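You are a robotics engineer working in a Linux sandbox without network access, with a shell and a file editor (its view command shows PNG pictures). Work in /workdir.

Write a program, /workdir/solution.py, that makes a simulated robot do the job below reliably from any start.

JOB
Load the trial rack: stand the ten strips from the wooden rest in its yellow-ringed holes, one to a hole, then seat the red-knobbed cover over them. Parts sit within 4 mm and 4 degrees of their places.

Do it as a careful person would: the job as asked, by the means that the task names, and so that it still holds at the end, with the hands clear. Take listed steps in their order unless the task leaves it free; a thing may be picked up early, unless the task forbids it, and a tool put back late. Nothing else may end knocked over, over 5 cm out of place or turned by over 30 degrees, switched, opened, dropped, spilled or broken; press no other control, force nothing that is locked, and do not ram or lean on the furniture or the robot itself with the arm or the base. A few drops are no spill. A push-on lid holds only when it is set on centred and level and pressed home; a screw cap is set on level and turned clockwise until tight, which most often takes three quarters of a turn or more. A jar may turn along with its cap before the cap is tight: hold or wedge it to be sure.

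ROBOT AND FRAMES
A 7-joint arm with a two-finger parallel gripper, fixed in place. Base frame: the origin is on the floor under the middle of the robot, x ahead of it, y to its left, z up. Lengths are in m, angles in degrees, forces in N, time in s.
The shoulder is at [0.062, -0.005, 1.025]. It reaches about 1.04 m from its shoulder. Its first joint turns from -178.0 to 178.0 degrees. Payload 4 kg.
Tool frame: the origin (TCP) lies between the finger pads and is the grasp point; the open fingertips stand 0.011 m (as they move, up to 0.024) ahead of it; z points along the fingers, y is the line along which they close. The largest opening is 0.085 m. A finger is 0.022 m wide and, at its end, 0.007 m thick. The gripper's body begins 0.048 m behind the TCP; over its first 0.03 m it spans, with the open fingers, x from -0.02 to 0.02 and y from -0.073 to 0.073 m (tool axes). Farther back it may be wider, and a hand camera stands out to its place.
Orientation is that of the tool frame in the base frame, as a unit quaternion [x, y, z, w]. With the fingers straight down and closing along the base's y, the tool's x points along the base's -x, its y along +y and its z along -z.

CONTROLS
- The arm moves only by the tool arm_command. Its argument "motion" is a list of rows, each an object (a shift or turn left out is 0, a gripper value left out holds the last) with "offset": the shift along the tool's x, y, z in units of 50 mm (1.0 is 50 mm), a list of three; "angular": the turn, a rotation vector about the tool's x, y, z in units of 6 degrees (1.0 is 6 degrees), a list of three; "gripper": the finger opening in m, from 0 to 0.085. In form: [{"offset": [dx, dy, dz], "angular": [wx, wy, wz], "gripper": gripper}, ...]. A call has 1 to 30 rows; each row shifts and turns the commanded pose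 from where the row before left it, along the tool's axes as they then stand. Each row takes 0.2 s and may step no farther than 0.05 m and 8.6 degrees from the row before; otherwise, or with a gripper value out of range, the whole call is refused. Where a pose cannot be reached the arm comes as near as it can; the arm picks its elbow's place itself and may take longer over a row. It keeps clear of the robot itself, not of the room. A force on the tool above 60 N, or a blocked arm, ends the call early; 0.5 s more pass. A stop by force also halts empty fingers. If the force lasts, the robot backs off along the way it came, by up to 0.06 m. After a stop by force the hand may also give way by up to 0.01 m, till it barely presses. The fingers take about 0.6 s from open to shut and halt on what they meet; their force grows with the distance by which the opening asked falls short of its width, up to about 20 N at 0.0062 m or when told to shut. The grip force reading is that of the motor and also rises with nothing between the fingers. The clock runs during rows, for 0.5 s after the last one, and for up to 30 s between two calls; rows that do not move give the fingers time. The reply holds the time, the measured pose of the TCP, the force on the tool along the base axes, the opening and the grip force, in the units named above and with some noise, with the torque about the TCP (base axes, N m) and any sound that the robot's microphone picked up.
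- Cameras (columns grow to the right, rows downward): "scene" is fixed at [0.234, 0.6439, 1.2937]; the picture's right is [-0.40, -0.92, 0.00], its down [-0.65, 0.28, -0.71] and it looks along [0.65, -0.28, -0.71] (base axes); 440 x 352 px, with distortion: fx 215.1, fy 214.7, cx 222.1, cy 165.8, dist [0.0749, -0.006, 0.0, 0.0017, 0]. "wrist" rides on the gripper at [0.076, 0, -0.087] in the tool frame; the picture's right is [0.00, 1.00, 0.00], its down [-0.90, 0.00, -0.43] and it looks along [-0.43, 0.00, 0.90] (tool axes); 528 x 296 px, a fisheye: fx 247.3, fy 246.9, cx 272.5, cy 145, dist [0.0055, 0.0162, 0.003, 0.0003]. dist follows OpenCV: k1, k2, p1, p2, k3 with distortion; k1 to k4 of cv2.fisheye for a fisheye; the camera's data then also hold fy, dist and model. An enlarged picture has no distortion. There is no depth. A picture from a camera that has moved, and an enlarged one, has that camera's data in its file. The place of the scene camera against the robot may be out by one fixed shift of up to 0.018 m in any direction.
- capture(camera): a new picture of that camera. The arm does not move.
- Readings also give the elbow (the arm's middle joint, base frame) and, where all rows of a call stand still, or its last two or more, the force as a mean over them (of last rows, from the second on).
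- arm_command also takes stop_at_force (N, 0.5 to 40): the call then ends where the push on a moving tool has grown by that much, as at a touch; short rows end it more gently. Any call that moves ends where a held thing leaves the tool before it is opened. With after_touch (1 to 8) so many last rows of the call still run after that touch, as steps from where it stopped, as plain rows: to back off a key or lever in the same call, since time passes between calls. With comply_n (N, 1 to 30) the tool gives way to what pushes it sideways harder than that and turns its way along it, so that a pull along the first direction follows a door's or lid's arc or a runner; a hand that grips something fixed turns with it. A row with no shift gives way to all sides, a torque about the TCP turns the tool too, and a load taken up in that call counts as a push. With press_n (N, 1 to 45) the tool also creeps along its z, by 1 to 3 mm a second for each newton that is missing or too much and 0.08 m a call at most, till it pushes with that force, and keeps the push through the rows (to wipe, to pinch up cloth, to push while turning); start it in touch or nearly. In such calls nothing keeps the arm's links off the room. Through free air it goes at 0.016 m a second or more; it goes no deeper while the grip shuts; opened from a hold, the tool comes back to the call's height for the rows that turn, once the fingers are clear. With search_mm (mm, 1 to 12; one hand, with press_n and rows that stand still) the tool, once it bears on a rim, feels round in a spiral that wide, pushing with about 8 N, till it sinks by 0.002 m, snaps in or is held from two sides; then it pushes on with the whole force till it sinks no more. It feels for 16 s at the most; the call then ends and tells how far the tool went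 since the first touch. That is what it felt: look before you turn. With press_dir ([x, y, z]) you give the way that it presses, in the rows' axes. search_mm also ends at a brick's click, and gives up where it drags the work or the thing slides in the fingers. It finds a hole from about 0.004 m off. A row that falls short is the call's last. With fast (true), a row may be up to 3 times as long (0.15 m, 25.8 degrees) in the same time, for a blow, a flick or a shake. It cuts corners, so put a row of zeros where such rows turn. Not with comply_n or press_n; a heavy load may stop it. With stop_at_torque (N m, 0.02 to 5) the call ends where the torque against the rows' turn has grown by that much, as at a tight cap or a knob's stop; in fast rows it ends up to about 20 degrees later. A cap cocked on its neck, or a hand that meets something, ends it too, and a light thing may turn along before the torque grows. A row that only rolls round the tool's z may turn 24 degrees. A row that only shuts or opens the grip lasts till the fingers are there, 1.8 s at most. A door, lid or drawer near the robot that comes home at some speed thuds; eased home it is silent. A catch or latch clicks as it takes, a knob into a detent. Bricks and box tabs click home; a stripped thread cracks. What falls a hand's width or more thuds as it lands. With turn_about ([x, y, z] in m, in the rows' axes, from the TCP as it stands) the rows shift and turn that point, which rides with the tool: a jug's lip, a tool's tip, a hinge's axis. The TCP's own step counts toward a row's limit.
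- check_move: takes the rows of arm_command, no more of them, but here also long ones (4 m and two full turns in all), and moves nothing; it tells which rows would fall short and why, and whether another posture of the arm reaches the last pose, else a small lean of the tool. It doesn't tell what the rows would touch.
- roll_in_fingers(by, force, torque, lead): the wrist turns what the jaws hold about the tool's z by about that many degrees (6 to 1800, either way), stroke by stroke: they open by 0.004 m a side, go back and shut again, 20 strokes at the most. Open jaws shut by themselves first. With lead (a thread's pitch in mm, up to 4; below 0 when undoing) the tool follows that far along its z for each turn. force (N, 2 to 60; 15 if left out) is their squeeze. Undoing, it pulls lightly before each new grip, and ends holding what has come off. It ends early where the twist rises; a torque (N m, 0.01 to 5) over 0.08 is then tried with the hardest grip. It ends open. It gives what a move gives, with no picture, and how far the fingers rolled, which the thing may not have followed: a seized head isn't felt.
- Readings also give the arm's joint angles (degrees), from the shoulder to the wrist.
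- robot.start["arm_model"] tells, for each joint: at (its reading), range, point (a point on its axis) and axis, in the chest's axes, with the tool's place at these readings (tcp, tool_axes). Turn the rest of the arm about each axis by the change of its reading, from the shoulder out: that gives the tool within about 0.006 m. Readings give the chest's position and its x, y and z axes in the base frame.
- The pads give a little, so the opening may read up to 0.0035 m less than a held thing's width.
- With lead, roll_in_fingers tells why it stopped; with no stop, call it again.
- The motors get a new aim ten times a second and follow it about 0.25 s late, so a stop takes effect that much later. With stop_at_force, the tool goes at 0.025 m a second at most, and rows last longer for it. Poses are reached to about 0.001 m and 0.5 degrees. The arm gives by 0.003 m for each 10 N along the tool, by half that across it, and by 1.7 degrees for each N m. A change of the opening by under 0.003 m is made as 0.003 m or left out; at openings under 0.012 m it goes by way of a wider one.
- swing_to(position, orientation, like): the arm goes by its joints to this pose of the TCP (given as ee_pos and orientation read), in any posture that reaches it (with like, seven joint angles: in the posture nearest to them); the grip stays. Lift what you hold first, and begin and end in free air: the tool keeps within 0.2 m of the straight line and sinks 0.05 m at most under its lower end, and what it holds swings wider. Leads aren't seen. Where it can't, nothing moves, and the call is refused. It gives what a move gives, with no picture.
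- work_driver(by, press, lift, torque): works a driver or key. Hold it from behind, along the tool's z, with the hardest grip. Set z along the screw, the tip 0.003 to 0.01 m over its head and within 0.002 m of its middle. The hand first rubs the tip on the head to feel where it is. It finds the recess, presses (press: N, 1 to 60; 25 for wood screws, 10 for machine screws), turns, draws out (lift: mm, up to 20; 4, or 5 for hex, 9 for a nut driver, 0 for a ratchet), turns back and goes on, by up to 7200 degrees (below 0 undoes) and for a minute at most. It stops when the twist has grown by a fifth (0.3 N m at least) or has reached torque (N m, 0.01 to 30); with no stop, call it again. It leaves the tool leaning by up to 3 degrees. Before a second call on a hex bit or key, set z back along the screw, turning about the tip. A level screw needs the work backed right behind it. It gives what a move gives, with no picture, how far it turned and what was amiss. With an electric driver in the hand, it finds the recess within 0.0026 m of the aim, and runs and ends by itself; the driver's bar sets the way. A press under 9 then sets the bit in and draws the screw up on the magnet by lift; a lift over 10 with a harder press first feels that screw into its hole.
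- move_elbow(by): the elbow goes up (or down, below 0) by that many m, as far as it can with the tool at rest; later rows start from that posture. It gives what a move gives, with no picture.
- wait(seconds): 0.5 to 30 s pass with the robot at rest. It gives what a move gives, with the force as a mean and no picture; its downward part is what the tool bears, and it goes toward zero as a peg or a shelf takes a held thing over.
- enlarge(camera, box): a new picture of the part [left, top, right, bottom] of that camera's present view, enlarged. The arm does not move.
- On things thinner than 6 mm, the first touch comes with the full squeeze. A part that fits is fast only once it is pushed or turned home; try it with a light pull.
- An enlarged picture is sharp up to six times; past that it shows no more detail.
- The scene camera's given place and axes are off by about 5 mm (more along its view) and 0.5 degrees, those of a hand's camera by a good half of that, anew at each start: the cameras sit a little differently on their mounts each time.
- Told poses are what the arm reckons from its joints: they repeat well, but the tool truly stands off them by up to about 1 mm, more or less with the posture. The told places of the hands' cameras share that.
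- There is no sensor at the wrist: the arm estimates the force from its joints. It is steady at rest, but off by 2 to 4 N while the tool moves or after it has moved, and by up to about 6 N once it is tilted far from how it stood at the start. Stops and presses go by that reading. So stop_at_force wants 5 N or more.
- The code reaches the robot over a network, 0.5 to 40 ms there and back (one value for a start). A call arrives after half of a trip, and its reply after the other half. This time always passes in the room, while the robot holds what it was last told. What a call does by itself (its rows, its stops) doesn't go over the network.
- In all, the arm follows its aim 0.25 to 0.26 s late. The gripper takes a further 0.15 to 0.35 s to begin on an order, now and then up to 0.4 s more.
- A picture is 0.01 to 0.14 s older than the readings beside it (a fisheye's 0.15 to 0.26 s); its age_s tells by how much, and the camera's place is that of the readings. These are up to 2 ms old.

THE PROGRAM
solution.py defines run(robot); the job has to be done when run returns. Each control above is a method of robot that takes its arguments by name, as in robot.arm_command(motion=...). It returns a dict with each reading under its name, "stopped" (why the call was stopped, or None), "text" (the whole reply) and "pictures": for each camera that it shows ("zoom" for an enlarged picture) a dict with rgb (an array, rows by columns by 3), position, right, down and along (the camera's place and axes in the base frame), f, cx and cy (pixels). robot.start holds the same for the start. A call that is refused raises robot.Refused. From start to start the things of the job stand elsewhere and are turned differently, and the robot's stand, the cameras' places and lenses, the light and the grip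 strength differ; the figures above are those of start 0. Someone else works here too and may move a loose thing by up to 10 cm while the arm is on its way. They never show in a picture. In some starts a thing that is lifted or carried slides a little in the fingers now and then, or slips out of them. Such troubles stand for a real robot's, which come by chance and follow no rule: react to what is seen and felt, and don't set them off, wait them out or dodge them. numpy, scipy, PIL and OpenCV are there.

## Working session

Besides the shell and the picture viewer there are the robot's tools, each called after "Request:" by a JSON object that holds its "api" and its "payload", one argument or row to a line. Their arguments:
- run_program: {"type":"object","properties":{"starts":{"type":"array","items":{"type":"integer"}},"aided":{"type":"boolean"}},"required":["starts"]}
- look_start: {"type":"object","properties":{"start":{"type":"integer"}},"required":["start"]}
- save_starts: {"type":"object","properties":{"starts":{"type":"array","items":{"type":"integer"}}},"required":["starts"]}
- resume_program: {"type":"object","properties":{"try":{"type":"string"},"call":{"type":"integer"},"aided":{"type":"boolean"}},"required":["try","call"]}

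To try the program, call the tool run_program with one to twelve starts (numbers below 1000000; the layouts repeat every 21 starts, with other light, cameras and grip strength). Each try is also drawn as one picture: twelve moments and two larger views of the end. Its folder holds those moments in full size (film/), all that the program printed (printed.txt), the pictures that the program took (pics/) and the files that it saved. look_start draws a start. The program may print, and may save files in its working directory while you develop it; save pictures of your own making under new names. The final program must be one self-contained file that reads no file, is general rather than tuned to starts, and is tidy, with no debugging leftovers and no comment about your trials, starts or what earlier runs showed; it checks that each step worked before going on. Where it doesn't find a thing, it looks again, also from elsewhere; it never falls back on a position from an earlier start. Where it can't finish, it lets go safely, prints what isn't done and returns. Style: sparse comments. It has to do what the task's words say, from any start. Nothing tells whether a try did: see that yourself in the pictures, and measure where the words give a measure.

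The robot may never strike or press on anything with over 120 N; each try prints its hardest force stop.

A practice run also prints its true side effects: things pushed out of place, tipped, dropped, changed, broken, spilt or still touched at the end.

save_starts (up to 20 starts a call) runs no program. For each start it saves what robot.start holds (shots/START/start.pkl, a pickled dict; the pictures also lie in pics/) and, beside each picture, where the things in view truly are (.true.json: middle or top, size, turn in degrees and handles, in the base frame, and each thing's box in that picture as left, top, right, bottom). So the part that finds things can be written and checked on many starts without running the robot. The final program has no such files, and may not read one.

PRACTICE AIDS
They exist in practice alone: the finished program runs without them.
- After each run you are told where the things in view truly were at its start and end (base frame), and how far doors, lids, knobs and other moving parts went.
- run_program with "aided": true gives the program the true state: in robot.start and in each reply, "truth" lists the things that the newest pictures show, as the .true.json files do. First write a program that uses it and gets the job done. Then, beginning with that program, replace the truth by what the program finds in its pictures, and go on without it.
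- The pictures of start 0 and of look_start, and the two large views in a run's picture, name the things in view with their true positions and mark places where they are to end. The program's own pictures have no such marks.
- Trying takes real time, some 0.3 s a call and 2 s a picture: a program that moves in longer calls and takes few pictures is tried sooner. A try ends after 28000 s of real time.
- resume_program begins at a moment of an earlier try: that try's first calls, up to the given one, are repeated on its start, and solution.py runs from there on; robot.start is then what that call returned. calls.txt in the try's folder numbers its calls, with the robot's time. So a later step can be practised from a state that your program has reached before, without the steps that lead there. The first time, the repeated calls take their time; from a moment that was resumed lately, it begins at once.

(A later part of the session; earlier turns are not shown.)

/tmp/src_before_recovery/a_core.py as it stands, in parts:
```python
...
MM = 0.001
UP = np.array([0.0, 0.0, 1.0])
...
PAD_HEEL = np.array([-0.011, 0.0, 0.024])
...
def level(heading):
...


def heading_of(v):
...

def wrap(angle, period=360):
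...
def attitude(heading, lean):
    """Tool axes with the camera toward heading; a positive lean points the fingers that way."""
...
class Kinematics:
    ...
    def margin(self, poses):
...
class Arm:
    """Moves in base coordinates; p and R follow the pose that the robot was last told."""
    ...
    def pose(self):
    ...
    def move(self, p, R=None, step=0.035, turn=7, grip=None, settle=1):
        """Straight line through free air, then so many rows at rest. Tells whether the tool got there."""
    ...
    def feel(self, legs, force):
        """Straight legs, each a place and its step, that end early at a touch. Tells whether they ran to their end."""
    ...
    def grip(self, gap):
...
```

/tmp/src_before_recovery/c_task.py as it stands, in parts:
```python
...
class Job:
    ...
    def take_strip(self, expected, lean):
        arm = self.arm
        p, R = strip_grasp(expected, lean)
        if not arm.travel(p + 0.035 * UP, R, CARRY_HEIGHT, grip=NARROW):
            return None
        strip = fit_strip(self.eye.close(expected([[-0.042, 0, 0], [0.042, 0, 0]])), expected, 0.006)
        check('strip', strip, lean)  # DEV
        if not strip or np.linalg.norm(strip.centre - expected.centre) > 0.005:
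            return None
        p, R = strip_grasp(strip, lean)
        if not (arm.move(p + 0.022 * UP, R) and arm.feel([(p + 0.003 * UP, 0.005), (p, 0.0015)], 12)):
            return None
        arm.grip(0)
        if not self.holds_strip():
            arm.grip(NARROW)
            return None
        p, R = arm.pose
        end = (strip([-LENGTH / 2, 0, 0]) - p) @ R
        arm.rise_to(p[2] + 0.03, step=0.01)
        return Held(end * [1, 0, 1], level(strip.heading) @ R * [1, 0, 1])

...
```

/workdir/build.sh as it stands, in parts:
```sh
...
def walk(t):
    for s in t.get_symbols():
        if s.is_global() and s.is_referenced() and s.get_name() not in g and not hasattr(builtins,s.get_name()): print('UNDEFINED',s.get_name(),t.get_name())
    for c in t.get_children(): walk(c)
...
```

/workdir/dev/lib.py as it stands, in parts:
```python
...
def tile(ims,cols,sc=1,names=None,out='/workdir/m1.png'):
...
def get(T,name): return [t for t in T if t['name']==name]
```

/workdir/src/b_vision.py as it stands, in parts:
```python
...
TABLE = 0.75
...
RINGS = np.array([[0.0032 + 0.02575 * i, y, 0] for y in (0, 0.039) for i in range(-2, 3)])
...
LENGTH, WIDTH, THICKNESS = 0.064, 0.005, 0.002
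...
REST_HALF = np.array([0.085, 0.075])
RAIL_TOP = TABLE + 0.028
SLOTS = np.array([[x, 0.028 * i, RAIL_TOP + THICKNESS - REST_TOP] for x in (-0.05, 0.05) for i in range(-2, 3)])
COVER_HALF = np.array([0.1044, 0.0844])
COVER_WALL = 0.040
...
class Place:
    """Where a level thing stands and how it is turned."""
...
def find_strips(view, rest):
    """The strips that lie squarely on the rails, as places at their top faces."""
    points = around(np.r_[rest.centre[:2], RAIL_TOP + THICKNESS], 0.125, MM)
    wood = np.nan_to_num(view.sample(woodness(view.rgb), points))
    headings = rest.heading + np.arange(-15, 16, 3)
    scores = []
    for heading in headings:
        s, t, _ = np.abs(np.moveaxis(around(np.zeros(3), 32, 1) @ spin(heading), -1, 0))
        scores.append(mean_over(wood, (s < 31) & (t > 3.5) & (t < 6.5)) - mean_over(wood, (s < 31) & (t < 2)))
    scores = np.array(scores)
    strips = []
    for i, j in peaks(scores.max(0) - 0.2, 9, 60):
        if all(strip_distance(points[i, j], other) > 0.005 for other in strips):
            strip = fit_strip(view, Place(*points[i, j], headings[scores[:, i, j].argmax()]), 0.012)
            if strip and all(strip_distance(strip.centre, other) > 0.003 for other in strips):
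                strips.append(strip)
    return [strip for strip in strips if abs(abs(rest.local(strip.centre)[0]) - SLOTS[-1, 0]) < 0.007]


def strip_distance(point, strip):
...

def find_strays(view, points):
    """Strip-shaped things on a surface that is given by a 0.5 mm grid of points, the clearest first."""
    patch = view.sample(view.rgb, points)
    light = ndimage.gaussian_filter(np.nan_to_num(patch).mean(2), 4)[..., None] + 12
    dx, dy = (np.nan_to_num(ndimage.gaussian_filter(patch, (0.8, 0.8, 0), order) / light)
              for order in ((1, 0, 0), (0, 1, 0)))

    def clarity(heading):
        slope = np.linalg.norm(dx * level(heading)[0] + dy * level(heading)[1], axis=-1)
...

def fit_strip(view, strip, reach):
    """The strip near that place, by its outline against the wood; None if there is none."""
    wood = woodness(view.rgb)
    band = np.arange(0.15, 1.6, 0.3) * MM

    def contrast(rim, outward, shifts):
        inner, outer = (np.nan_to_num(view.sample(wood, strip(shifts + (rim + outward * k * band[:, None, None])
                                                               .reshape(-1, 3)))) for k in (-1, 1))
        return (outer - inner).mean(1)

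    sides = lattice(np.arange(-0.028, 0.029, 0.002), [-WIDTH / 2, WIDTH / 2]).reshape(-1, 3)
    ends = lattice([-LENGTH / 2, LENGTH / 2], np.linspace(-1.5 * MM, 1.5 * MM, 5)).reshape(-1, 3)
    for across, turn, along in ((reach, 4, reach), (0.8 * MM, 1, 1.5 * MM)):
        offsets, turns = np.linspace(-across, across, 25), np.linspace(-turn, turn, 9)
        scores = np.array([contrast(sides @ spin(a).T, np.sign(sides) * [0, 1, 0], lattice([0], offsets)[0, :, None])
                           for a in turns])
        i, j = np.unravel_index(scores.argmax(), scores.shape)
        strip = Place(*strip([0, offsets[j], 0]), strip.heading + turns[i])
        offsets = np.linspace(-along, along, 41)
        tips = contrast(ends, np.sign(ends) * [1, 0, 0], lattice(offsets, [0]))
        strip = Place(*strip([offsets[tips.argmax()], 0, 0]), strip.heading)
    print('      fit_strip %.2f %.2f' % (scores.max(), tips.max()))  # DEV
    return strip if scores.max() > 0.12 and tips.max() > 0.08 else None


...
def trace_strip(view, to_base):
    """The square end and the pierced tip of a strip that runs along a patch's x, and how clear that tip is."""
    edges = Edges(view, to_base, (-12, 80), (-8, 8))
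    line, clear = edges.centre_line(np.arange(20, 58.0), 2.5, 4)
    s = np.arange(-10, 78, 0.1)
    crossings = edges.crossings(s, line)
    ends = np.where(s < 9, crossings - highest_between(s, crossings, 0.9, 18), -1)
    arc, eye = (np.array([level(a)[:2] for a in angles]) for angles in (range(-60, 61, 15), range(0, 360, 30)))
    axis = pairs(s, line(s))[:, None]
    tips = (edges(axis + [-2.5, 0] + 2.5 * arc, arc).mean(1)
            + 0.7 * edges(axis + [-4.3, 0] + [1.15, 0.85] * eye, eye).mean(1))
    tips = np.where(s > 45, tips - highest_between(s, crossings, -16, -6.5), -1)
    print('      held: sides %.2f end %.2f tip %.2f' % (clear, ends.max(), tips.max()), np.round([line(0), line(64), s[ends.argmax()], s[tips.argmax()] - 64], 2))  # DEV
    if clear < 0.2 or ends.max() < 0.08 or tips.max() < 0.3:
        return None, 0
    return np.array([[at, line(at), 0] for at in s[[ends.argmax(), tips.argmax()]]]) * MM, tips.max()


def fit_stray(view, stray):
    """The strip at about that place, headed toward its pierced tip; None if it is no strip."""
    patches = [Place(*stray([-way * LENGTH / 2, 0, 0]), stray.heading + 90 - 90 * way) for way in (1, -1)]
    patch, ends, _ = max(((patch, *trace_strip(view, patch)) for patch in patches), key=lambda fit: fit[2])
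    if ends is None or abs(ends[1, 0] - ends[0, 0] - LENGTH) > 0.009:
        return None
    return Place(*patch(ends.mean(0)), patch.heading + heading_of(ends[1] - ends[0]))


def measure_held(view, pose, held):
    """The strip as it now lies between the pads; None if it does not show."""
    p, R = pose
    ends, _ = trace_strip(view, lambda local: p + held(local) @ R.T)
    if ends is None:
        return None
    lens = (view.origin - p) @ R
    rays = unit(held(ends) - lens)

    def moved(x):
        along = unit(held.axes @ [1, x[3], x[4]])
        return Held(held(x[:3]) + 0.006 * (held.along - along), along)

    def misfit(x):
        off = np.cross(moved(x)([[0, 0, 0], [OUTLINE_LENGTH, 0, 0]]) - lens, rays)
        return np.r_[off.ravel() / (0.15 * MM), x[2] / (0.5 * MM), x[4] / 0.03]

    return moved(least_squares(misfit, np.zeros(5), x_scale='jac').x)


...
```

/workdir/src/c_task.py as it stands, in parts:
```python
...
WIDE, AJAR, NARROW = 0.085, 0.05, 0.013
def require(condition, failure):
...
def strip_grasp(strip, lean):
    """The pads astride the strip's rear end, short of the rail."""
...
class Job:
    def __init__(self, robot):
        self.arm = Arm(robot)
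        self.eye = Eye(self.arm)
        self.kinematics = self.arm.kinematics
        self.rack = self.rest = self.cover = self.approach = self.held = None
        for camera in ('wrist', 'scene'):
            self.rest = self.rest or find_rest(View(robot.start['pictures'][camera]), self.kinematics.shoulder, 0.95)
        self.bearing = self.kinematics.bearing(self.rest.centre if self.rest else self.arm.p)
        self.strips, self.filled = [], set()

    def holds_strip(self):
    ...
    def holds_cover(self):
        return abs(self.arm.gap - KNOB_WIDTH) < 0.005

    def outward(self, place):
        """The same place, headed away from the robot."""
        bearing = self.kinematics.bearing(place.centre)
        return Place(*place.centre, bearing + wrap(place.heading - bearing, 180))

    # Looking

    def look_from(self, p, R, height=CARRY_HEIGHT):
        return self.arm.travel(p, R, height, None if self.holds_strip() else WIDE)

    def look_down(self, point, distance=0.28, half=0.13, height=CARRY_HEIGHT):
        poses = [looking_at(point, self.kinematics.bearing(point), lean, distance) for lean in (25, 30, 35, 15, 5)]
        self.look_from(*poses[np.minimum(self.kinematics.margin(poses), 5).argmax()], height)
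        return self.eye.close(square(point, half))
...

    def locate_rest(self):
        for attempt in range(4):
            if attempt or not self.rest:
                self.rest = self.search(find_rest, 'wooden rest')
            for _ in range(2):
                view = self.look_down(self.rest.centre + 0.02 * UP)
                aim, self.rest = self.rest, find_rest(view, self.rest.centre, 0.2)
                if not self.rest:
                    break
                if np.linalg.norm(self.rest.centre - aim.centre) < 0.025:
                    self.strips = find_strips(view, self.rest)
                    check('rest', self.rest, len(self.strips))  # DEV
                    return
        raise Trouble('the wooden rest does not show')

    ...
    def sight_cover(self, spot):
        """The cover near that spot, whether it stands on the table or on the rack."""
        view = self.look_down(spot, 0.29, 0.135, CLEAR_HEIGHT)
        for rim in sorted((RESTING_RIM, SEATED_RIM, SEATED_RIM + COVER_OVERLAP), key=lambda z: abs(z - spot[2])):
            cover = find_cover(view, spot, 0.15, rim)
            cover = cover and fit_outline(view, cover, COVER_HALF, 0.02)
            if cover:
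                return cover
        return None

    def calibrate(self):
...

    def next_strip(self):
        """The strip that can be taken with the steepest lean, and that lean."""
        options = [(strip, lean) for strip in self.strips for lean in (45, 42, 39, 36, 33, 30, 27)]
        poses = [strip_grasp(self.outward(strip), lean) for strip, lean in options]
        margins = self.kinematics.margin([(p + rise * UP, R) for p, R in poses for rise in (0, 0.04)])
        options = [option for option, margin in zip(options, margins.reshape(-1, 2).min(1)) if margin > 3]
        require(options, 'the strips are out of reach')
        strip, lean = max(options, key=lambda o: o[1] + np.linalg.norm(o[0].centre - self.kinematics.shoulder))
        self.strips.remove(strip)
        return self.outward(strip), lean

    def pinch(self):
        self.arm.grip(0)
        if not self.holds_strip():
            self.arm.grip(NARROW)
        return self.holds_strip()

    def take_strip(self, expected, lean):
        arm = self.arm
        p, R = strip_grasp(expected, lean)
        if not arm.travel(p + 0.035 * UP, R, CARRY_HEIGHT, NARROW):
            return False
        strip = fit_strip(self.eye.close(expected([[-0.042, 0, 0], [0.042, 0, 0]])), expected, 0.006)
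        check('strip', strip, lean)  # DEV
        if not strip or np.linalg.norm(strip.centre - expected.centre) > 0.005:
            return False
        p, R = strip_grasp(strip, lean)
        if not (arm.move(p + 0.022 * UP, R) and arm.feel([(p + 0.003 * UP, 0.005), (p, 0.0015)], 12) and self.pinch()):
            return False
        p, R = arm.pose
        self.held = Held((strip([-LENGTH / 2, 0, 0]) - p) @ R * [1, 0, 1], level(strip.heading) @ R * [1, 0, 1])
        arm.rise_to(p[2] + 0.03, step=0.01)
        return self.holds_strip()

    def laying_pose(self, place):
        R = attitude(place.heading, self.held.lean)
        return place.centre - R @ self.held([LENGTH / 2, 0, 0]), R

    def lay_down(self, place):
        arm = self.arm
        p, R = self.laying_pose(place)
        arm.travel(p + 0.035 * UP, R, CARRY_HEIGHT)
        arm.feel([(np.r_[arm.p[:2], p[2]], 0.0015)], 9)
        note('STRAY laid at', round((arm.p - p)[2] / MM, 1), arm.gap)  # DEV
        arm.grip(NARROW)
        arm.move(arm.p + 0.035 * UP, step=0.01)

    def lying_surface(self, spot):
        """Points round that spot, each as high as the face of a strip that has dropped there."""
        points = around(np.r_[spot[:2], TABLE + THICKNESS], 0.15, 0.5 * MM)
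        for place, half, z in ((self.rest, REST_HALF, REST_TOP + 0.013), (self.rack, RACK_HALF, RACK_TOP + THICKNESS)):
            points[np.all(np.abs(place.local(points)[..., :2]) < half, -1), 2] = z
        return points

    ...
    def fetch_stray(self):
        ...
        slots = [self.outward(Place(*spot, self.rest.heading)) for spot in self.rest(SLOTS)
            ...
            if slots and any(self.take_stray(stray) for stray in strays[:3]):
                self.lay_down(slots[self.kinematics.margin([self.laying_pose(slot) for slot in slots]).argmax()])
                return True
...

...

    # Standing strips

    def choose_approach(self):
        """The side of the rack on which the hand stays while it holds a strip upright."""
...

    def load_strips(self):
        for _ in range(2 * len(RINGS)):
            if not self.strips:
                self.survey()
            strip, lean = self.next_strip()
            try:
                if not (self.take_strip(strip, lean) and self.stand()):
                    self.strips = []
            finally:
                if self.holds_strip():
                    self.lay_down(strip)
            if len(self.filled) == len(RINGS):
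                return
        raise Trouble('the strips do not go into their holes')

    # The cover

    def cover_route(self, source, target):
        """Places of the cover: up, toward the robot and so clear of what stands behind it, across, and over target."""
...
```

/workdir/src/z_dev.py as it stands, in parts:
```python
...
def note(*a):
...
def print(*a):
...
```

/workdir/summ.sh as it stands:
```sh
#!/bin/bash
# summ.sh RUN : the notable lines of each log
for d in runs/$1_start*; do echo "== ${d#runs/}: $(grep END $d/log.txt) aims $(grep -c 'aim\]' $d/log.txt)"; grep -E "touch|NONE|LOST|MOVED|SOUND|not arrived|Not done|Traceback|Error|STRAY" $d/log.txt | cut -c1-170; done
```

Request:
{"api": "resume_program", "payload": {
  "try": "025_start143",
  "call": 182,
  "aided": true
}}

```text
start 143: the program ran to its end; ended at 461 s after 30 calls; force stops 0; side effects: none; picture: runs/026_start143/film.png
truly, at the start (base frame, m): trial rack middle [0.623, 0.281, 0.775], turned -23.0 degrees; test strip middle [0.623, 0.087, 0.779], turned 11.0 degrees; test strip middle [0.626, 0.059, 0.779], turned 8.0 degrees; test strip middle [0.628, 0.031, 0.779], turned 8.0 degrees; test strip middle [0.634, 0.004, 0.779], turned 6.0 degrees; test strip middle [0.637, -0.024, 0.779], turned 12.0 degrees; test strip middle [0.721, 0.103, 0.779], turned 8.0 degrees; test strip middle [0.724, 0.075, 0.779], turned 12.0 degrees; test strip middle [0.732, 0.048, 0.779], turned 11.0 degrees; test strip middle [0.733, 0.02, 0.779], turned 9.0 degrees; test strip middle [0.739, -0.008, 0.779], turned 6.0 degrees; trial cover middle [0.546, 0.563, 0.782], turned -90.0 degrees; wooden rest middle [0.68, 0.04, 0.764], turned -81.0 degrees
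truly, at the end (base frame, m): trial rack middle [0.623, 0.281, 0.775], turned -23.0 degrees; test strip middle [0.623, 0.087, 0.779], turned 11.0 degrees; test strip middle [0.626, 0.059, 0.779], turned 8.0 degrees; test strip middle [0.628, 0.031, 0.779], turned 8.0 degrees; test strip middle [0.634, 0.004, 0.779], turned 6.0 degrees; test strip middle [0.637, -0.024, 0.779], turned 12.0 degrees; test strip middle [0.721, 0.103, 0.779], turned 8.0 degrees; test strip middle [0.595, 0.335, 0.789], turned -84.0 degrees; test strip middle [0.532, 0.104, 0.751], turned -28.0 degrees; trial cover middle [0.546, 0.563, 0.782], turned -90.0 degrees; wooden rest middle [0.68, 0.04, 0.764], turned -81.0 degrees; digital scale middle [0.93, 0.2, 0.759], turned 90.0 degrees; top-up tub middle [0.83, 0.4, 0.775], turned 88.0 degrees
ed in row 12: the force on the tool changed by as much as was asked; the commanded pose now lies on the row's line, as far along as the tool got
shut z 775.9 gap 0.0 F [-2.8, -1.6, -0.2] 17.8 stopped in row 1: the held thing left the tool; the commanded pose is now the measured one
lift z 784.0 gap 0.0 F [-0.2, -1.9, -0.3] 17.8 None
    [([0.532, 0.104, 0.751], -28.0, 0)]
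open z 784.0 gap 12.8 F [-0.2, -1.9, -0.3] 0.1 None
feel z 775.7 gap 12.8 F [0.3, -1.1, 1.7] 0.1 stopped in row 13: the force on the tool changed by as much as was asked; the commanded pose now lies on the row's line, as far along as the tool got
extra 0.001 z 775.7 gap 13.2 F [0.1, -1.0, 3.6] 0.1 None
shut z 775.6 gap 0.0 F [0.9, -1.1, 3.4] 11.6 None
lift z 781.9 gap 0.0 F [0.3, -0.5, 0.3] 16.8 stopped in row 4: the held thing left the tool; the commanded pose is now the measured one
    [([0.532, 0.104, 0.751], -28.0, 0)]
open z 782.0 gap 12.8 F [0.3, -0.5, 0.3] 0.0 None
feel z 775.7 gap 12.8 F [-0.9, -1.0, 2.1] 0.0 stopped in row 12: the force on the tool changed by as much as was asked; the commanded pose now lies on the row's line, as far along as the tool got
extra 0.002 z 775.7 gap 12.8 F [-1.8, -1.1, 5.7] 0.4 None
shut z 775.6 gap 0.0 F [-1.2, -0.4, 5.1] 11.0 None
lift z 779.7 gap 0.0 F [-0.7, -0.8, -0.3] 16.1 stopped in row 4: the held thing left the tool; the commanded pose is now the measured one
    [([0.532, 0.104, 0.751], -28.0, 0)]
open z 779.7 gap 12.8 F [-0.6, -0.7, -0.5] 0.1 None
feel z 775.9 gap 12.8 F [-1.4, -0.8, 2.5] 0.0 stopped in row 9: the force on the tool changed by as much as was asked; the commanded pose now lies on the row's line, as far along as the tool got
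extra 0.004 z 775.9 gap 12.8 F [-3.5, -1.3, 9.9] 0.3 None
shut z 775.5 gap 0.0 F [-2.0, -0.7, 9.4] 11.2 None
lift z 779.4 gap 0.0 F [-0.6, -0.7, -0.1] 17.3 stopped in row 4: the held thing left the tool; the commanded pose is now the measured one
    [([0.532, 0.104, 0.751], -28.0, 0)]
open z 779.4 gap 12.8 F [-0.6, -0.7, -0.2] 0.1 None
feel z 775.9 gap 12.8 F [-2.0, -1.1, 1.4] 0.3 stopped in row 9: the force on the tool changed by as much as was asked; the commanded pose now lies on the row's line, as far along as the tool got
press z 775.9 gap 13.2 F [-4.0, -1.7, 8.6] 0.4 None
shut z 775.7 gap 0.0 F [-2.6, -1.6, 7.9] 11.4 None
lift z 780.7 gap 0.0 F [-2.1, -1.1, -0.4] 17.1 stopped in row 4: the held thing left the tool; the commanded pose is now the measured one
    [([0.532, 0.104, 0.751], -28.0, 0)]
```

```bash
cd /workdir; cat src/a_core.py src/b_vision.py src/c_task.py | grep -v '# DEV$' > solution.py; cat >> solution.py <<'E'


def run(robot):
    arm = Arm(robot); p0, R0 = arm.pose; h = heading_of(R0[:, 0]); print(p0, h)
    def truth(name=None):
        r = robot.enlarge(camera='wrist', box=[212, 150, 332, 270])
        if name: cv2.imwrite(name + '.png', r['pictures']['zoom']['rgb'][..., ::-1].astype(np.uint8))
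        T = [t for t in r['truth'] if t['name'] == 'test strip' and np.linalg.norm(np.array(t['centre'])[:2] - p0[:2]) < 0.05]
        return [(t['centre'], t['yaw'], t['tilt']) for t in T]
    for lean, gap, side in ((0, 0.013, 0), (0, 0.025, 0), (0, 0.013, 0.03), (8, 0.013, 0), (25, 0.013, 0), (45, 0.013, 0)):
        R = attitude(h, lean); p = np.r_[p0[:2], TABLE] + side * level(h + 90) - R @ PAD_HEEL
        arm.move(p + 0.012 * UP, R, grip=gap, settle=3)
        arm.feel([(p - 0.006 * UP, 0.001)], 9)
        z = (arm.pose[0] - p)[2] * 1e3; truth(f'a{lean}_{gap}_{side}')
        arm.grip(0); g = arm.gap; truth(f'b{lean}_{gap}_{side}')
        arm.move(arm.p + 0.01 * UP, step=0.003)
        print(lean, gap, side, 'touch %.1f gap %.1f after %.1f' % (z, g * 1e3, arm.gap * 1e3), truth())
        if arm.gap > 0.001: arm.move(arm.p - 0.009 * UP, step=0.003)
        arm.grip(0.013); arm.move(arm.p + 0.012 * UP)
E
```

```text
(no output)
```

Request:
{"api": "resume_program", "payload": {
  "try": "025_start143",
  "call": 182,
  "aided": true
}}

```text
start 143: the program ran to its end; ended at 474 s after 54 calls; force stops 0; side effects: none; picture: runs/027_start143/film.png
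truly, at the start (base frame, m): trial rack middle [0.623, 0.281, 0.775], turned -23.0 degrees; test strip middle [0.623, 0.087, 0.779], turned 11.0 degrees; test strip middle [0.626, 0.059, 0.779], turned 8.0 degrees; test strip middle [0.628, 0.031, 0.779], turned 8.0 degrees; test strip middle [0.634, 0.004, 0.779], turned 6.0 degrees; test strip middle [0.637, -0.024, 0.779], turned 12.0 degrees; test strip middle [0.721, 0.103, 0.779], turned 8.0 degrees; test strip middle [0.724, 0.075, 0.779], turned 12.0 degrees; test strip middle [0.732, 0.048, 0.779], turned 11.0 degrees; test strip middle [0.733, 0.02, 0.779], turned 9.0 degrees; test strip middle [0.739, -0.008, 0.779], turned 6.0 degrees; trial cover middle [0.546, 0.563, 0.782], turned -90.0 degrees; wooden rest middle [0.68, 0.04, 0.764], turned -81.0 degrees
truly, at the end (base frame, m): trial rack middle [0.623, 0.281, 0.775], turned -23.0 degrees; test strip middle [0.623, 0.087, 0.779], turned 11.0 degrees; test strip middle [0.626, 0.059, 0.779], turned 8.0 degrees; test strip middle [0.628, 0.031, 0.779], turned 8.0 degrees; test strip middle [0.634, 0.004, 0.779], turned 6.0 degrees; test strip middle [0.637, -0.024, 0.779], turned 12.0 degrees; test strip middle [0.721, 0.103, 0.779], turned 8.0 degrees; test strip middle [0.724, 0.075, 0.779], turned 12.0 degrees; test strip middle [0.595, 0.335, 0.789], turned -84.0 degrees; test strip middle [0.533, 0.105, 0.751], turned -29.0 degrees; test strip middle [0.784, -0.003, 0.765], turned 18.0 degrees; trial cover middle [0.546, 0.563, 0.782], turned -90.0 degrees; wooden rest middle [0.68, 0.04, 0.764], turned -81.0 degrees; digital scale middle [0.93, 0.2, 0.759], turned 90.0 degrees; top-up tub middle [0.83, 0.4, 0.775], turned 88.0 degrees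; heaped strip middle [0.781, -0.232, 0.751], turned -120.0 degrees
[0.5329 0.1038 0.86  ] -28.37838756522141
0 0.013 0 touch 1.6 gap 0.0 after 0.0 [([0.533, 0.104, 0.751], -28.0, 0)]
0 0.025 0 touch 1.2 gap 0.0 after 0.0 [([0.533, 0.104, 0.751], -28.0, 0)]
0 0.013 0.03 touch 1.8 gap 0.0 after 0.0 [([0.533, 0.104, 0.751], -28.0, 0)]
8 0.013 0 touch 1.9 gap 0.0 after 0.0 [([0.532, 0.104, 0.751], -28.0, 0)]
25 0.013 0 touch 1.8 gap 0.0 after 0.0 [([0.533, 0.105, 0.751], -29.0, 0)]
45 0.013 0 touch 2.1 gap 0.0 after 0.0 [([0.533, 0.105, 0.751], -29.0, 0)]
```

```bash
cd /workdir/dev; python3 -c "
from lib import *
fs=sorted(glob.glob('../runs/027*/[ab]*.png')); tile([cv2.imread(f)[...,::-1] for f in fs],6,0.4,[f.split('/')[-1] for f in fs])"
```

```text
(no output)
```

View /workdir/m1.png

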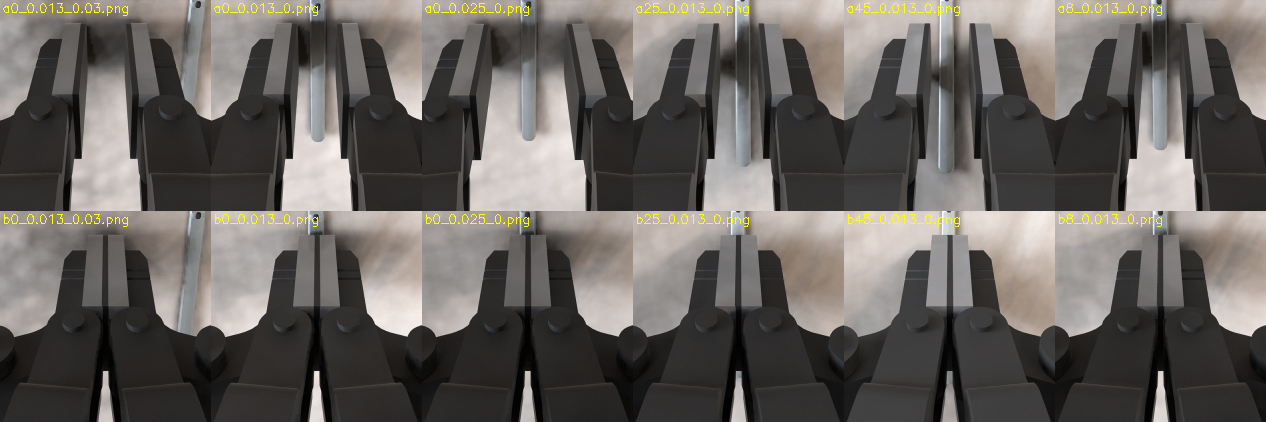

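```bash
cd /workdir && cp -r src /tmp/src_with_strays && python3 - <<'E'
p='src/b_vision.py'; s=open(p).read()
def cut(s,a,b): i=s.index(a); j=s.index(b,i); return s[:i]+s[j:]
s=cut(s,"def find_strays(","def fit_strip(")
s=cut(s,"def fit_stray(","def measure_held(")
s=cut(s,"SLOTS = ","COVER_HALF = ").replace("RAIL_TOP = TABLE + 0.028\n","RAIL_TOP = TABLE + 0.028\nROW_OFFSET = 0.05\n")
s=s.replace("- SLOTS[-1, 0]) < 0.007]","- ROW_OFFSET) < 0.016]").replace("np.arange(-15, 16, 3)","np.arange(-30, 31, 3)")
s=s.replace("The strips that lie squarely on the rails","The strips that lie on the rails")
s=s.replace("runs along a patch's x, and how clear that tip is.","runs along a patch's x; None if it does not show.")
s=s.replace("        return None, 0\n","        return None\n").replace("]]]) * MM, tips.max()\n","]]]) * MM\n").replace("ends, _ = trace_strip","ends = trace_strip")
open(p,'w').write(s)
p='src/c_task.py'; s=open(p).read()
s=cut(s,"    def lying_surface(","    # Standing strips")
s=cut(s,"    def laying_pose(","    def lay_down(")
s=s.replace('''    def lay_down(self, place):
        arm = self.arm
        p, R = self.laying_pose(place)
''','''    def lay_back(self, place):
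        arm = self.arm
        R = attitude(place.heading, self.held.lean)
        p = place.centre - R @ self.held([LENGTH / 2, 0, 0])
''').replace("self.lay_down(","self.lay_back(").replace("STRAY laid","LAID BACK")
s=cut(s,"    def pinch(self):","    def take_strip(")
s=s.replace('''arm.feel([(p + 0.003 * UP, 0.005), (p, 0.0015)], 12) and self.pinch()):
            return False
''','''arm.feel([(p + 0.003 * UP, 0.005), (p, 0.0015)], 12)):
            return False
        arm.grip(0)
        if not self.holds_strip():
            arm.grip(NARROW)
            return False
''')
s=cut(s,"    def outward(self","    # Looking")
a=s.index("    def next_strip("); b=s.index("    def take_strip(")
s=s[:a]+'''    def outward(self, strip):
        """The same place, headed away from the robot."""
        bearing = self.kinematics.bearing(strip.centre)
        return Place(*strip.centre, bearing + wrap(strip.heading - bearing, 180))

    def next_strip(self):
        """A strip and the lean to take it with: the least often missed, then the steepest, then the farthest."""
        def rank(option):
            strip, lean = option
            misses = sum(strip_distance(spot, strip) < 0.005 for spot in self.missed)
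            return -misses, lean, np.linalg.norm(strip.centre - self.kinematics.shoulder)

        options = [(strip, lean) for strip in self.strips for lean in (45, 42, 39, 36, 33, 30, 27)]
        poses = [strip_grasp(self.outward(strip), lean) for strip, lean in options]
        margins = self.kinematics.margin([(p + rise * UP, R) for p, R in poses for rise in (0, 0.04)])
        options = [option for option, margin in zip(options, margins.reshape(-1, 2).min(1)) if margin > 3]
        require(options, 'the strips are out of reach')
        strip, lean = max(options, key=rank)
        self.strips.remove(strip)
        return self.outward(strip), lean

'''+s[b:]
a=s.index("    def load_strips("); b=s.index("    # The cover")
s=s[:a]+'''    def load_strips(self):
        while len(self.filled) < len(RINGS):
            require(len(self.missed) < 8, 'too many tries with the strips have failed')
            for distance in (0.28, 0.24, 0.32):
                if not self.strips:
                    self.locate_rest(distance)
                    self.choose_approach()
            require(self.strips, 'no strip is left on the rails')
            strip, lean = self.next_strip()
            try:
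                if not (self.take_strip(strip, lean) and self.stand()):
                    self.missed.append(strip.centre)
                    self.strips = []
            finally:
                if self.holds_strip():
                    self.lay_back(strip)

'''+s[b:]
s=s.replace("self.strips, self.filled = [], set()","self.strips, self.missed, self.filled = [], [], set()")
s=s.replace("def locate_rest(self):","def locate_rest(self, distance):").replace("self.look_down(self.rest.centre + 0.02 * UP)","self.look_down(self.rest.centre + 0.02 * UP, distance)")
open(p,'w').write(s)
E
sed -i 's/if s.is_global() and/if s.get_name() not in ("x","y","i") and s.is_global() and/' build.sh
sed -i 's/|STRAY/|LAID|INJECT/; s/| cut -c1-170; done/| cut -c1-150 | head -25; done/' summ.sh
cat > src/z_inject.py <<'E'


_stand, _move_cover = Job.stand, Job.move_cover
_plan = {'n': 0, 'm': 0}
def stand(self):
    n = _plan['n']; _plan['n'] += 1; arm = self.arm
    if n == 1:
        arm.move(arm.p - 0.018 * UP); arm.grip(0.02); arm.move(arm.p + 0.03 * UP); arm.grip(0); note('INJECT strip', arm.p)
    return _stand(self)
def move_cover(self, place, step=0.025):
    m = _plan['m']; _plan['m'] += 1; arm = self.arm
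    if m == 2: arm.grip(0.04); arm.grip(0); note('INJECT cover', arm.p); return False
    return _move_cover(self, place, step)
_shift = Job.shift_cover
def shift_cover(self, *targets):
    _plan['s'] = _plan.get('s', 0) + 1
    if _plan['s'] == 2 and len(targets) == 2:
        note('INJECT offset'); targets = (Place(*targets[0]([0.006, 0.008, 0]), targets[0].heading), targets[1])
    return _shift(self, *targets)
Job.stand, Job.move_cover, Job.shift_cover = stand, move_cover, shift_cover
E
./build.sh final; ./build.sh dev src/z_inject.py; cd dev; timeout 500 python3 t25.py | awk '{print $5,$6,$7,$10}' | tr '\n' ';'
```

```text
1084 lines
1182 lines
10 10 10 1.3;10 10 10 0.8;10 10 10 0.8;10 10 10 1.8;1 1 1 1.1;10 10 12 1.5;10 10 10 1.2;10 10 11 1.6;10 10 10 0.6;10 10 10 1.7;10 10 10 1.1;10 10 10 1.7;10 10 10 1.4;10 10 12 1.3;10 10 10 1.5;3 3 3 1.4;2 2 2 1.4;10 10 10 1.5;10 10 10 1.1;10 10 10 1.2;10 10 10 1.7;10 10 10 1.0;4 4 4 1.0;10 10 10 1.2;10 10 10 1.4;10 10 10 0.9;10 10 10 0.9;10 10 10 1.4;[0.82 0.55 0.32] 0.78];
```

Request:
{"api": "run_program", "payload": {
  "starts": [146,147],
  "aided": true
}}

```text
start 146: the program ran to its end; ended at 555 s after 311 calls; force stops 0; side effects: none; picture: runs/028_start146/film.png
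truly, at the start (base frame, m): trial rack middle [0.575, 0.186, 0.775], turned 178.0 degrees; test strip middle [0.572, 0.067, 0.779], turned -3.0 degrees; test strip middle [0.568, 0.039, 0.779], turned -6.0 degrees; test strip middle [0.563, 0.012, 0.779], turned -6.0 degrees; test strip middle [0.563, -0.017, 0.779], turned -8.0 degrees; test strip middle [0.558, -0.044, 0.779], turned -2.0 degrees; test strip middle [0.668, 0.003, 0.779], turned -3.0 degrees; test strip middle [0.662, -0.025, 0.779], turned -5.0 degrees; test strip middle [0.662, -0.053, 0.779], turned -8.0 degrees; trial cover middle [0.596, 0.432, 0.782], turned 178.0 degrees; wooden rest middle [0.616, 0.007, 0.764], turned -95.0 degrees
truly, at the end (base frame, m): trial rack middle [0.575, 0.186, 0.775], turned 178.0 degrees; test strip middle [0.52, 0.149, 0.789], turned 23.0 degrees; test strip middle [0.545, 0.147, 0.789], turned 45.0 degrees; test strip middle [0.57, 0.147, 0.789], turned 58.0 degrees; test strip middle [0.597, 0.146, 0.789], turned 73.0 degrees; test strip middle [0.622, 0.147, 0.789], turned 73.0 degrees; trial cover middle [0.574, 0.185, 0.824], turned 178.0 degrees; wooden rest middle [0.616, 0.007, 0.764], turned -95.0 degrees; spare strip middle [0.816, 0.356, 0.755], turned 90.0 degrees; top-up tub middle [0.83, 0.35, 0.775], turned 88.0 degrees; spare strip middle [0.826, 0.358, 0.755], turned 93.0 degrees; spare strip middle [0.835, 0.343, 0.755], turned 92.0 degrees; spare strip middle [0.845, 0.332, 0.755], turned 90.0 degrees; spare strip middle [0.855, 0.339, 0.755], turned 89.0 degrees; spare strip middle [0.865, 0.336, 0.755], turned 87.0 degrees

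start 147: the program ran to its end; ended at 599 s after 319 calls; force stops 0; side effects: none; picture: runs/028_start147/film.png
truly, at the start (base frame, m): trial rack middle [0.59, 0.117, 0.775], turned -88.0 degrees; test strip middle [0.671, -0.063, 0.779], turned 14.0 degrees; test strip middle [0.69, -0.174, 0.779], turned 15.0 degrees; test strip middle [0.791, -0.152, 0.779], turned 9.0 degrees; trial cover middle [0.638, 0.361, 0.782], turned 95.0 degrees
truly, at the end (base frame, m): trial rack middle [0.59, 0.117, 0.775], turned -88.0 degrees; test strip middle [0.63, 0.062, 0.789], turned 155.0 degrees; test strip middle [0.63, 0.088, 0.789], turned 155.0 degrees; test strip middle [0.629, 0.114, 0.789], turned -129.0 degrees; test strip middle [0.628, 0.139, 0.789], turned -130.0 degrees; test strip middle [0.627, 0.165, 0.789], turned 155.0 degrees; trial cover middle [0.589, 0.116, 0.824], turned 92.0 degrees; wooden rest middle [0.729, -0.108, 0.764], turned -78.0 degrees; spare strip middle [0.866, 0.256, 0.755], turned 90.0 degrees; top-up tub middle [0.88, 0.25, 0.775], turned 88.0 degrees; spare strip middle [0.876, 0.258, 0.755], turned 93.0 degrees; spare strip middle [0.886, 0.243, 0.755], turned 92.0 degrees; spare strip middle [0.895, 0.232, 0.755], turned 90.0 degrees; spare strip middle [0.905, 0.239, 0.755], turned 89.0 degrees; flask cup middle [0.82, 0.475, 0.982], turned 90.0 degrees
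```

```bash
cd /workdir; ./summ.sh 028; for d in runs/028*; do echo $d; grep -E " cover |outline" $d/log.txt | grep -v outline | cut -c1-130; done
```

```text
== 028_start146:  555.4 END filled 10 cover z 0.8318 aims 13
  94.6 INJECT strip [0.63 0.03 0.84]
 102.3 LOST [0.55 0.17 0.9 ]
 327.6    touch at 0.1 [-0.1, -0.7, 0.5]
 468.7 SOUND ['heard: thud']
 470.0 INJECT cover [0.55 0.4  0.92]
 478.0 MOVED trial cover [0.596, 0.432, 0.782] 178.0 [0.557, 0.401, 0.782] 178.0
 490.8 INJECT offset
== 028_start147:  599.1 END filled 10 cover z 0.8323 aims 10
  99.9 INJECT strip [ 0.74 -0.13  0.84]
 109.7 LOST [0.59 0.15 0.9 ]
 475.8 SOUND ['heard: thud']
 476.9 INJECT cover [0.59 0.33 0.92]
 485.0 MOVED trial cover [0.638, 0.361, 0.782] 95.0 [0.595, 0.334, 0.782] 98.0
 499.2 INJECT offset
 539.2    not arrived [-2.5 -1.2 -1. ] 0.47555130115479455
 553.7 MOVED trial cover [0.595, 0.335, 0.801] 97.0 [0.595, 0.333, 0.782] 98.0
runs/028_start146
 458.3 cover [595. 433. 790.] -1.8 ('err', ([-0.59,  0.59,  0.12]), (0.2), 0)
 458.3 cover grip 19 [-10.  15.] [40. 41. 41. 33. 33. 34. 24. 25. 26.]
 460.4 cover [596. 434. 789.] -1.8 ('err', ([ 0.41,  1.5 , -0.22]), (0.2), 0)
 470.0 INJECT cover [0.55 0.4  0.92]
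 478.0 MOVED trial cover [0.596, 0.432, 0.782] 178.0 [0.557, 0.401, 0.782] 178.0
 482.0 cover [556. 401. 790.] 177.6 ('err', ([-0.7 ,  0.16,  0.83]), (-0.4), 0)
 490.8 cover [556. 401. 790.] 177.6 ('err', ([-0.8 , -0.09,  0.58]), (-0.4), 0)
 490.8 cover grip 21 [-10.  15.] [39. 39. 40. 31. 32. 33. 23. 24. 25.]
 492.9 cover [557. 402. 789.] 177.5 ('err', ([-0.46,  0.8 , -0.37]), (-0.5), 0)
 511.4 cover [555. 402. 790.] 176.2 ('err', ([-0.83,  0.5 ,  0.61]), (0.2), 0)
 521.9 cover [555. 402. 789.] 176.3 ('err', ([-1.22,  0.67, -0.22]), (0.3), 0)
 521.9 cover grip 21 [-11.  15.] [40. 41. 41. 33. 33. 34. 25. 26. 27.]
 524.0 cover [556. 402. 789.] 176.2 ('err', ([-0.41,  1.21, -0.05]), (0.2), 0)
 537.8 cover [574. 187. 885.] 178.6 ('err', ([-0.69,  1.11,  3.5 ]), (0.6), 0)
 542.9 cover [575. 187. 842.] 177.8 ('err', ([ 0.86,  1.45, -2.57]), (-0.2), 0)
 546.4    cover bears at -7.0 [-3.3, -1.7, 5.5]
 555.4 cover [574. 186. 832.] -1.7 ('err', ([-0.36,  1.24,  0.33]), (0.3), 0)
 555.4 END filled 10 cover z 0.8318
runs/028_start147
 465.1 cover [638. 360. 791.] 95.0 ('err', ([-0.31, -0.78,  1.12]), (0.0), 0)
 465.1 cover grip 16 [-8. 15.] [39. 39. 40. 32. 32. 32. 23. 24. 25.]
 467.1 cover [638. 361. 789.] 95.0 ('err', ([ 0.46,  0.09, -0.3 ]), (-0.0), 0)
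 476.9 INJECT cover [0.59 0.33 0.92]
 485.0 MOVED trial cover [0.638, 0.361, 0.782] 95.0 [0.595, 0.334, 0.782] 98.0
 489.0 cover [595. 333. 791.] 97.9 ('err', ([-0.23, -0.55,  1.09]), (-0.1), 0)
 499.2 cover [595. 334. 791.] 98.0 ('err', ([-0.4 ,  0.01,  1.21]), (-0.0), 0)
 499.2 cover grip 14 [-7. 15.] [40. 41. 41. 33. 33. 33. 24. 25. 26.]
 501.2 cover [595. 334. 790.] 97.9 ('err', ([0.24, 0.2 , 0.06]), (-0.1), 0)
 514.5 cover [598. 111. 884.] 92.0 ('err', ([ 0.46,  0.31, -1.16]), (-0.0), 0)
 519.5 cover [599. 111. 848.] 91.4 ('err', ([ 0.72,  0.48, -1.2 ]), (0.4), 0)
 523.3    cover bears at 7.0 [0.7, -3.1, -0.5]
 531.4 cover [593. 333. 884.] 98.4 ('err', ([ 0.58, -0.39, -1.38]), (0.4), 0)
 540.3 cover [596. 336. 805.] 97.5 ('err', ([ 0.74,  1.42, -3.29]), (0.5), 1)
 544.4    cover bears at -7.0 [1.0, -2.8, 1.4]
 553.7 MOVED trial cover [0.595, 0.335, 0.801] 97.0 [0.595, 0.333, 0.782] 98.0
 553.7 cover [595. 332. 791.] 97.8 ('err', ([-0.28, -0.83,  1.53]), (-0.2), 0)
 564.8 cover [595. 333. 790.] 97.9 ('err', ([-0.05, -0.  ,  0.9 ]), (-0.1), 0)
 564.8 cover grip 13 [-7. 15.] [39. 39. 40. 32. 32. 32. 23. 24. 24.]
 566.8 cover [595. 333. 789.] 97.9 ('err', ([ 0.46, -0.17, -0.2 ]), (-0.1), 0)
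 580.5 cover [590. 117. 885.] 91.5 ('err', ([ 0.77, -0.03, -0.99]), (-0.5), 0)
 585.5 cover [591. 117. 848.] 92.0 ('err', ([ 0.88,  0.15, -0.76]), (0.0), 0)
 589.8    cover bears at -7.0 [0.0, -1.8, 6.4]
 599.1 cover [589. 116. 832.] 91.6 ('err', ([ 0.19, -0.28,  0.83]), (-0.4), 0)
 599.1 END filled 10 cover z 0.8323
```

```bash
cd /workdir; awk '$1>489 && $1<523' runs/028_start146/log.txt | cut -c1-200; awk '$2>490 && $2<512' runs/028_start146/calls.txt | tr '\n' ';'; echo; awk '$1>310 && $1<345' runs/028_start146/log.txt | cut -c1-150; grep -c "aim\]" runs/028_start146/log.txt; grep "held lean" runs/028_start146/log.txt | cut -c1-120
```

```text
 490.8   [261 sight_cover]
 490.8       outline [24 24 24 23] [-0.1 -0.3  0.1 -0.4]
 490.8 cover [556. 401. 790.] 177.6 ('err', ([-0.8 , -0.09,  0.58]), (-0.4), 0)
 490.8 INJECT offset
 490.8 cover grip 21 [-10.  15.] [39. 39. 40. 31. 32. 33. 23. 24. 25.]
 492.9   [263 take_cover]
 492.9       outline [24 24 10 18] [ 0.3  0.9 -1.  -0. ]
 492.9 cover [557. 402. 789.] 177.5 ('err', ([-0.46,  0.8 , -0.37]), (-0.5), 0)
 499.6    stopped: stopped in row 5: the held thing left the tool; the commanded pose is now the measured one clock: 499.6 ee_pos: [0.5522, 0.3995, 0.9164] orientation: [0.961, 0.245, 0.127, -0.033] w
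 507.4   [273 sight_cover]
 507.4       outline [24 23 24 22] [ -0.3  -0.  -49.1   8.3]
 511.4   [277 sight_cover]
 511.4       outline [24 23 24 24] [-0.4  0.1  0.1  0.2]
 511.4 cover [555. 402. 790.] 176.2 ('err', ([-0.83,  0.5 ,  0.61]), (0.2), 0)
 514.9   [280 locate_rack]
 514.9 rack [574. 187. 800.] 178.6 ('err', ([-0.69,  1.11,  0.16]), (0.6), 0)
 521.9   [284 sight_cover]
 521.9       outline [24 23 24 22] [-0.4  0.2 -0.7  0.3]
 521.9 cover [555. 402. 789.] 176.3 ('err', ([-1.22,  0.67, -0.22]), (0.3), 0)
 521.9 cover grip 21 [-11.  15.] [40. 41. 41. 33. 33. 34. 25. 26. 27.]
260 490.8 s arm_command;261 490.9 s enlarge;262 492.9 s arm_command;263 492.9 s capture;264 493.9 s arm_command;265 496.0 s arm_command;266 498.3 s arm_command;267 499.6 s arm_command;268 500.8 s arm_command;269 502.5 s arm_command;270 504.1 s arm_command;271 505.9 s swing_to;272 507.4 s arm_command;273 507.5 s enlarge;274 508.5 s arm_command;275 509.3 s swing_to;276 511.4 s arm_command;277 511.4 s enlarge;
 322.7   [164 aim]
 322.7       held: sides 0.62 end 0.62 tip 0.77 [-0.32  0.71 -0.4   0.1 ]
 322.7 held lean 42.2 tip-hole [-0.31 14.   27.04] ('err', ([-0.58,  0.17,  0.29]), 90)
 327.6    stopped: stopped in row 12: the force on the tool changed by as much as was asked; the commanded pose now lies on the row's line, as far alo
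 327.6    touch at 0.1 [-0.1, -0.7, 0.5]
 330.6   [169 aim]
 330.6       held: sides 0.63 end 0.60 tip 0.93 [ 0.38 -0.83 -0.2   0.5 ]
 330.6 held lean 42.0 tip-hole [  0.68 -13.91  25.53] ('err', ([-0.85,  0.12,  0.69]), 89)
 337.5    released at 42.6
 341.3   [174 stands]
 341.3       stub: sides 0.56 top 0.73 at 19.4 [0. 0.]
13
  65.9 held lean 45.3 tip-hole [-0.82 -1.11 26.17] ('err', ([-0.44, -0.2 ,  0.41]), 90)
 136.7 held lean 45.2 tip-hole [-0.36 -0.09 25.75] ('err', ([-0.2 ,  0.2 , -0.35]), 90)
 170.8 held lean 47.8 tip-hole [-3.6   0.13 25.54] ('err', ([-0.21, -0.36,  0.72]), 93)
 173.5 held lean 47.5 tip-hole [ 0.69  6.76 26.55] ('err', ([0.11, 0.74, 0.8 ]), 90)
 207.6 held lean 45.7 tip-hole [-1.26 -0.34 25.41] ('err', ([-0.29,  0.23,  0.46]), 91)
 243.2 held lean 49.2 tip-hole [-4.89  0.32 25.71] ('err', ([0.45, 0.12, 0.79]), 94)
 245.8 held lean 49.7 tip-hole [ 0.29  6.66 26.43] ('err', ([ 0.12, -0.33,  0.64]), 90)
 279.8 held lean 44.7 tip-hole [-0.73 12.52 26.2 ] ('err', ([-0.63, -0.32,  0.6 ]), 90)
 322.7 held lean 42.2 tip-hole [-0.31 14.   27.04] ('err', ([-0.58,  0.17,  0.29]), 90)
 330.6 held lean 42.0 tip-hole [  0.68 -13.91  25.53] ('err', ([-0.85,  0.12,  0.69]), 89)
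 364.6 held lean 41.2 tip-hole [ 1.24 13.02 25.96] ('err', ([-0.64, -0.28,  0.03]), 90)
 397.0 held lean 39.2 tip-hole [-0.15 13.94 26.56] ('err', ([-0.89, -0.11,  0.6 ]), 90)
 433.4 held lean 44.9 tip-hole [ 0.87 12.75 26.4 ] ('err', ([ 0.2 , -0.34,  0.37]), 90)
```

```bash
cd /workdir; ./build.sh final; awk '/^class Job/{f=1} f' solution.py | sed -n '1,22p;108,175p'; sed -n '275,300p' solution.py; awk 'length>120' solution.py
```

```text
1084 lines
class Job:
    def __init__(self, robot):
        self.arm = Arm(robot)
        self.eye = Eye(self.arm)
        self.kinematics = self.arm.kinematics
        self.rack = self.rest = self.cover = self.approach = self.held = None
        for camera in ('wrist', 'scene'):
            self.rest = self.rest or find_rest(View(robot.start['pictures'][camera]), self.kinematics.shoulder, 0.95)
        self.bearing = self.kinematics.bearing(self.rest.centre if self.rest else self.arm.p)
        self.strips, self.missed, self.filled = [], [], set()

    def holds_strip(self):
        return 0.0012 < self.arm.gap < 0.008

    def holds_cover(self):
        return abs(self.arm.gap - KNOB_WIDTH) < 0.005

    # Looking

    def look_from(self, p, R, height=CARRY_HEIGHT):
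        return self.arm.travel(p, R, height, None if self.holds_strip() else WIDE)

    def outward(self, strip):
        """The same place, headed away from the robot."""
        bearing = self.kinematics.bearing(strip.centre)
        return Place(*strip.centre, bearing + wrap(strip.heading - bearing, 180))

    def next_strip(self):
        """A strip and the lean to take it with: the least often missed, then the steepest, then the farthest."""
        def rank(option):
            strip, lean = option
            misses = sum(strip_distance(spot, strip) < 0.005 for spot in self.missed)
            return -misses, lean, np.linalg.norm(strip.centre - self.kinematics.shoulder)

        options = [(strip, lean) for strip in self.strips for lean in (45, 42, 39, 36, 33, 30, 27)]
        poses = [strip_grasp(self.outward(strip), lean) for strip, lean in options]
        margins = self.kinematics.margin([(p + rise * UP, R) for p, R in poses for rise in (0, 0.04)])
        options = [option for option, margin in zip(options, margins.reshape(-1, 2).min(1)) if margin > 3]
        require(options, 'the strips are out of reach')
        strip, lean = max(options, key=rank)
        self.strips.remove(strip)
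        return self.outward(strip), lean

    def take_strip(self, expected, lean):
        arm = self.arm
        p, R = strip_grasp(expected, lean)
        if not arm.travel(p + 0.035 * UP, R, CARRY_HEIGHT, NARROW):
            return False
        strip = fit_strip(self.eye.close(expected([[-0.042, 0, 0], [0.042, 0, 0]])), expected, 0.006)
        if not strip or np.linalg.norm(strip.centre - expected.centre) > 0.005:
            return False
        p, R = strip_grasp(strip, lean)
        if not (arm.move(p + 0.022 * UP, R) and arm.feel([(p + 0.003 * UP, 0.005), (p, 0.0015)], 12)):
            return False
        arm.grip(0)
        if not self.holds_strip():
            arm.grip(NARROW)
            return False
        p, R = arm.pose
        self.held = Held((strip([-LENGTH / 2, 0, 0]) - p) @ R * [1, 0, 1], level(strip.heading) @ R * [1, 0, 1])
        arm.rise_to(p[2] + 0.03, step=0.01)
        return self.holds_strip()

    def lay_back(self, place):
        arm = self.arm
        R = attitude(place.heading, self.held.lean)
        p = place.centre - R @ self.held([LENGTH / 2, 0, 0])
        arm.travel(p + 0.035 * UP, R, CARRY_HEIGHT)
        arm.feel([(np.r_[arm.p[:2], p[2]], 0.0015)], 9)
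        arm.grip(NARROW)
        arm.move(arm.p + 0.035 * UP, step=0.01)

    # Standing strips

    def choose_approach(self):
        """The side of the rack on which the hand stays while it holds a strip upright."""
        side = np.sign(wrap(self.kinematics.bearing(self.rest.centre) - self.bearing))
        headings = self.bearing + side * np.array([110, 120, 100, 130, 90, 145, 75, 160])
        corners = self.rack(RINGS[[0, 4, 5, 9]]) + 0.05 * UP
        poses = [(p, attitude(heading, lean)) for heading in headings for p in corners for lean in (-45, -58)]
        margins = self.kinematics.margin(poses).reshape(len(headings), -1).min(1)
        self.approach = headings[np.minimum(margins, 12).argmax()]

    def next_hole(self):
        """The free hole farthest from the hand, so that the hand never passes over a standing strip."""
        return min(set(range(len(RINGS))) - self.filled, key=lambda i: self.rack(RINGS[i]) @ level(self.approach))

    def upright(self, tip):
        R = attitude(self.approach, self.held.lean - 90)
        return tip - R @ self.held.tip, R

def looking_at(point, heading, lean, distance):
    R = attitude(heading, lean)
    return point - R @ (SIGHT * distance + LENS), R


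# The things of the job, each about its own middle.
TABLE = 0.75
RACK_TOP = TABLE + 0.050
RACK_HALF = np.array([0.100, 0.080])
RINGS = np.array([[0.0032 + 0.02575 * i, y, 0] for y in (0, 0.039) for i in range(-2, 3)])
RING_RADIUS = 0.00525
HOLE_DEPTH = 0.043
LENGTH, WIDTH, THICKNESS = 0.064, 0.005, 0.002
OUTLINE_LENGTH = 0.0646
REST_TOP = TABLE + 0.008
REST_HALF = np.array([0.085, 0.075])
RAIL_TOP = TABLE + 0.028
ROW_OFFSET = 0.05
COVER_HALF = np.array([0.1044, 0.0844])
COVER_WALL = 0.040
COVER_OVERLAP = 0.008
RESTING_RIM = TABLE + COVER_WALL
SEATED_RIM = RACK_TOP - COVER_OVERLAP + COVER_WALL
KNOB_RISE = 0.025
KNOB_WIDTH = 0.024
```

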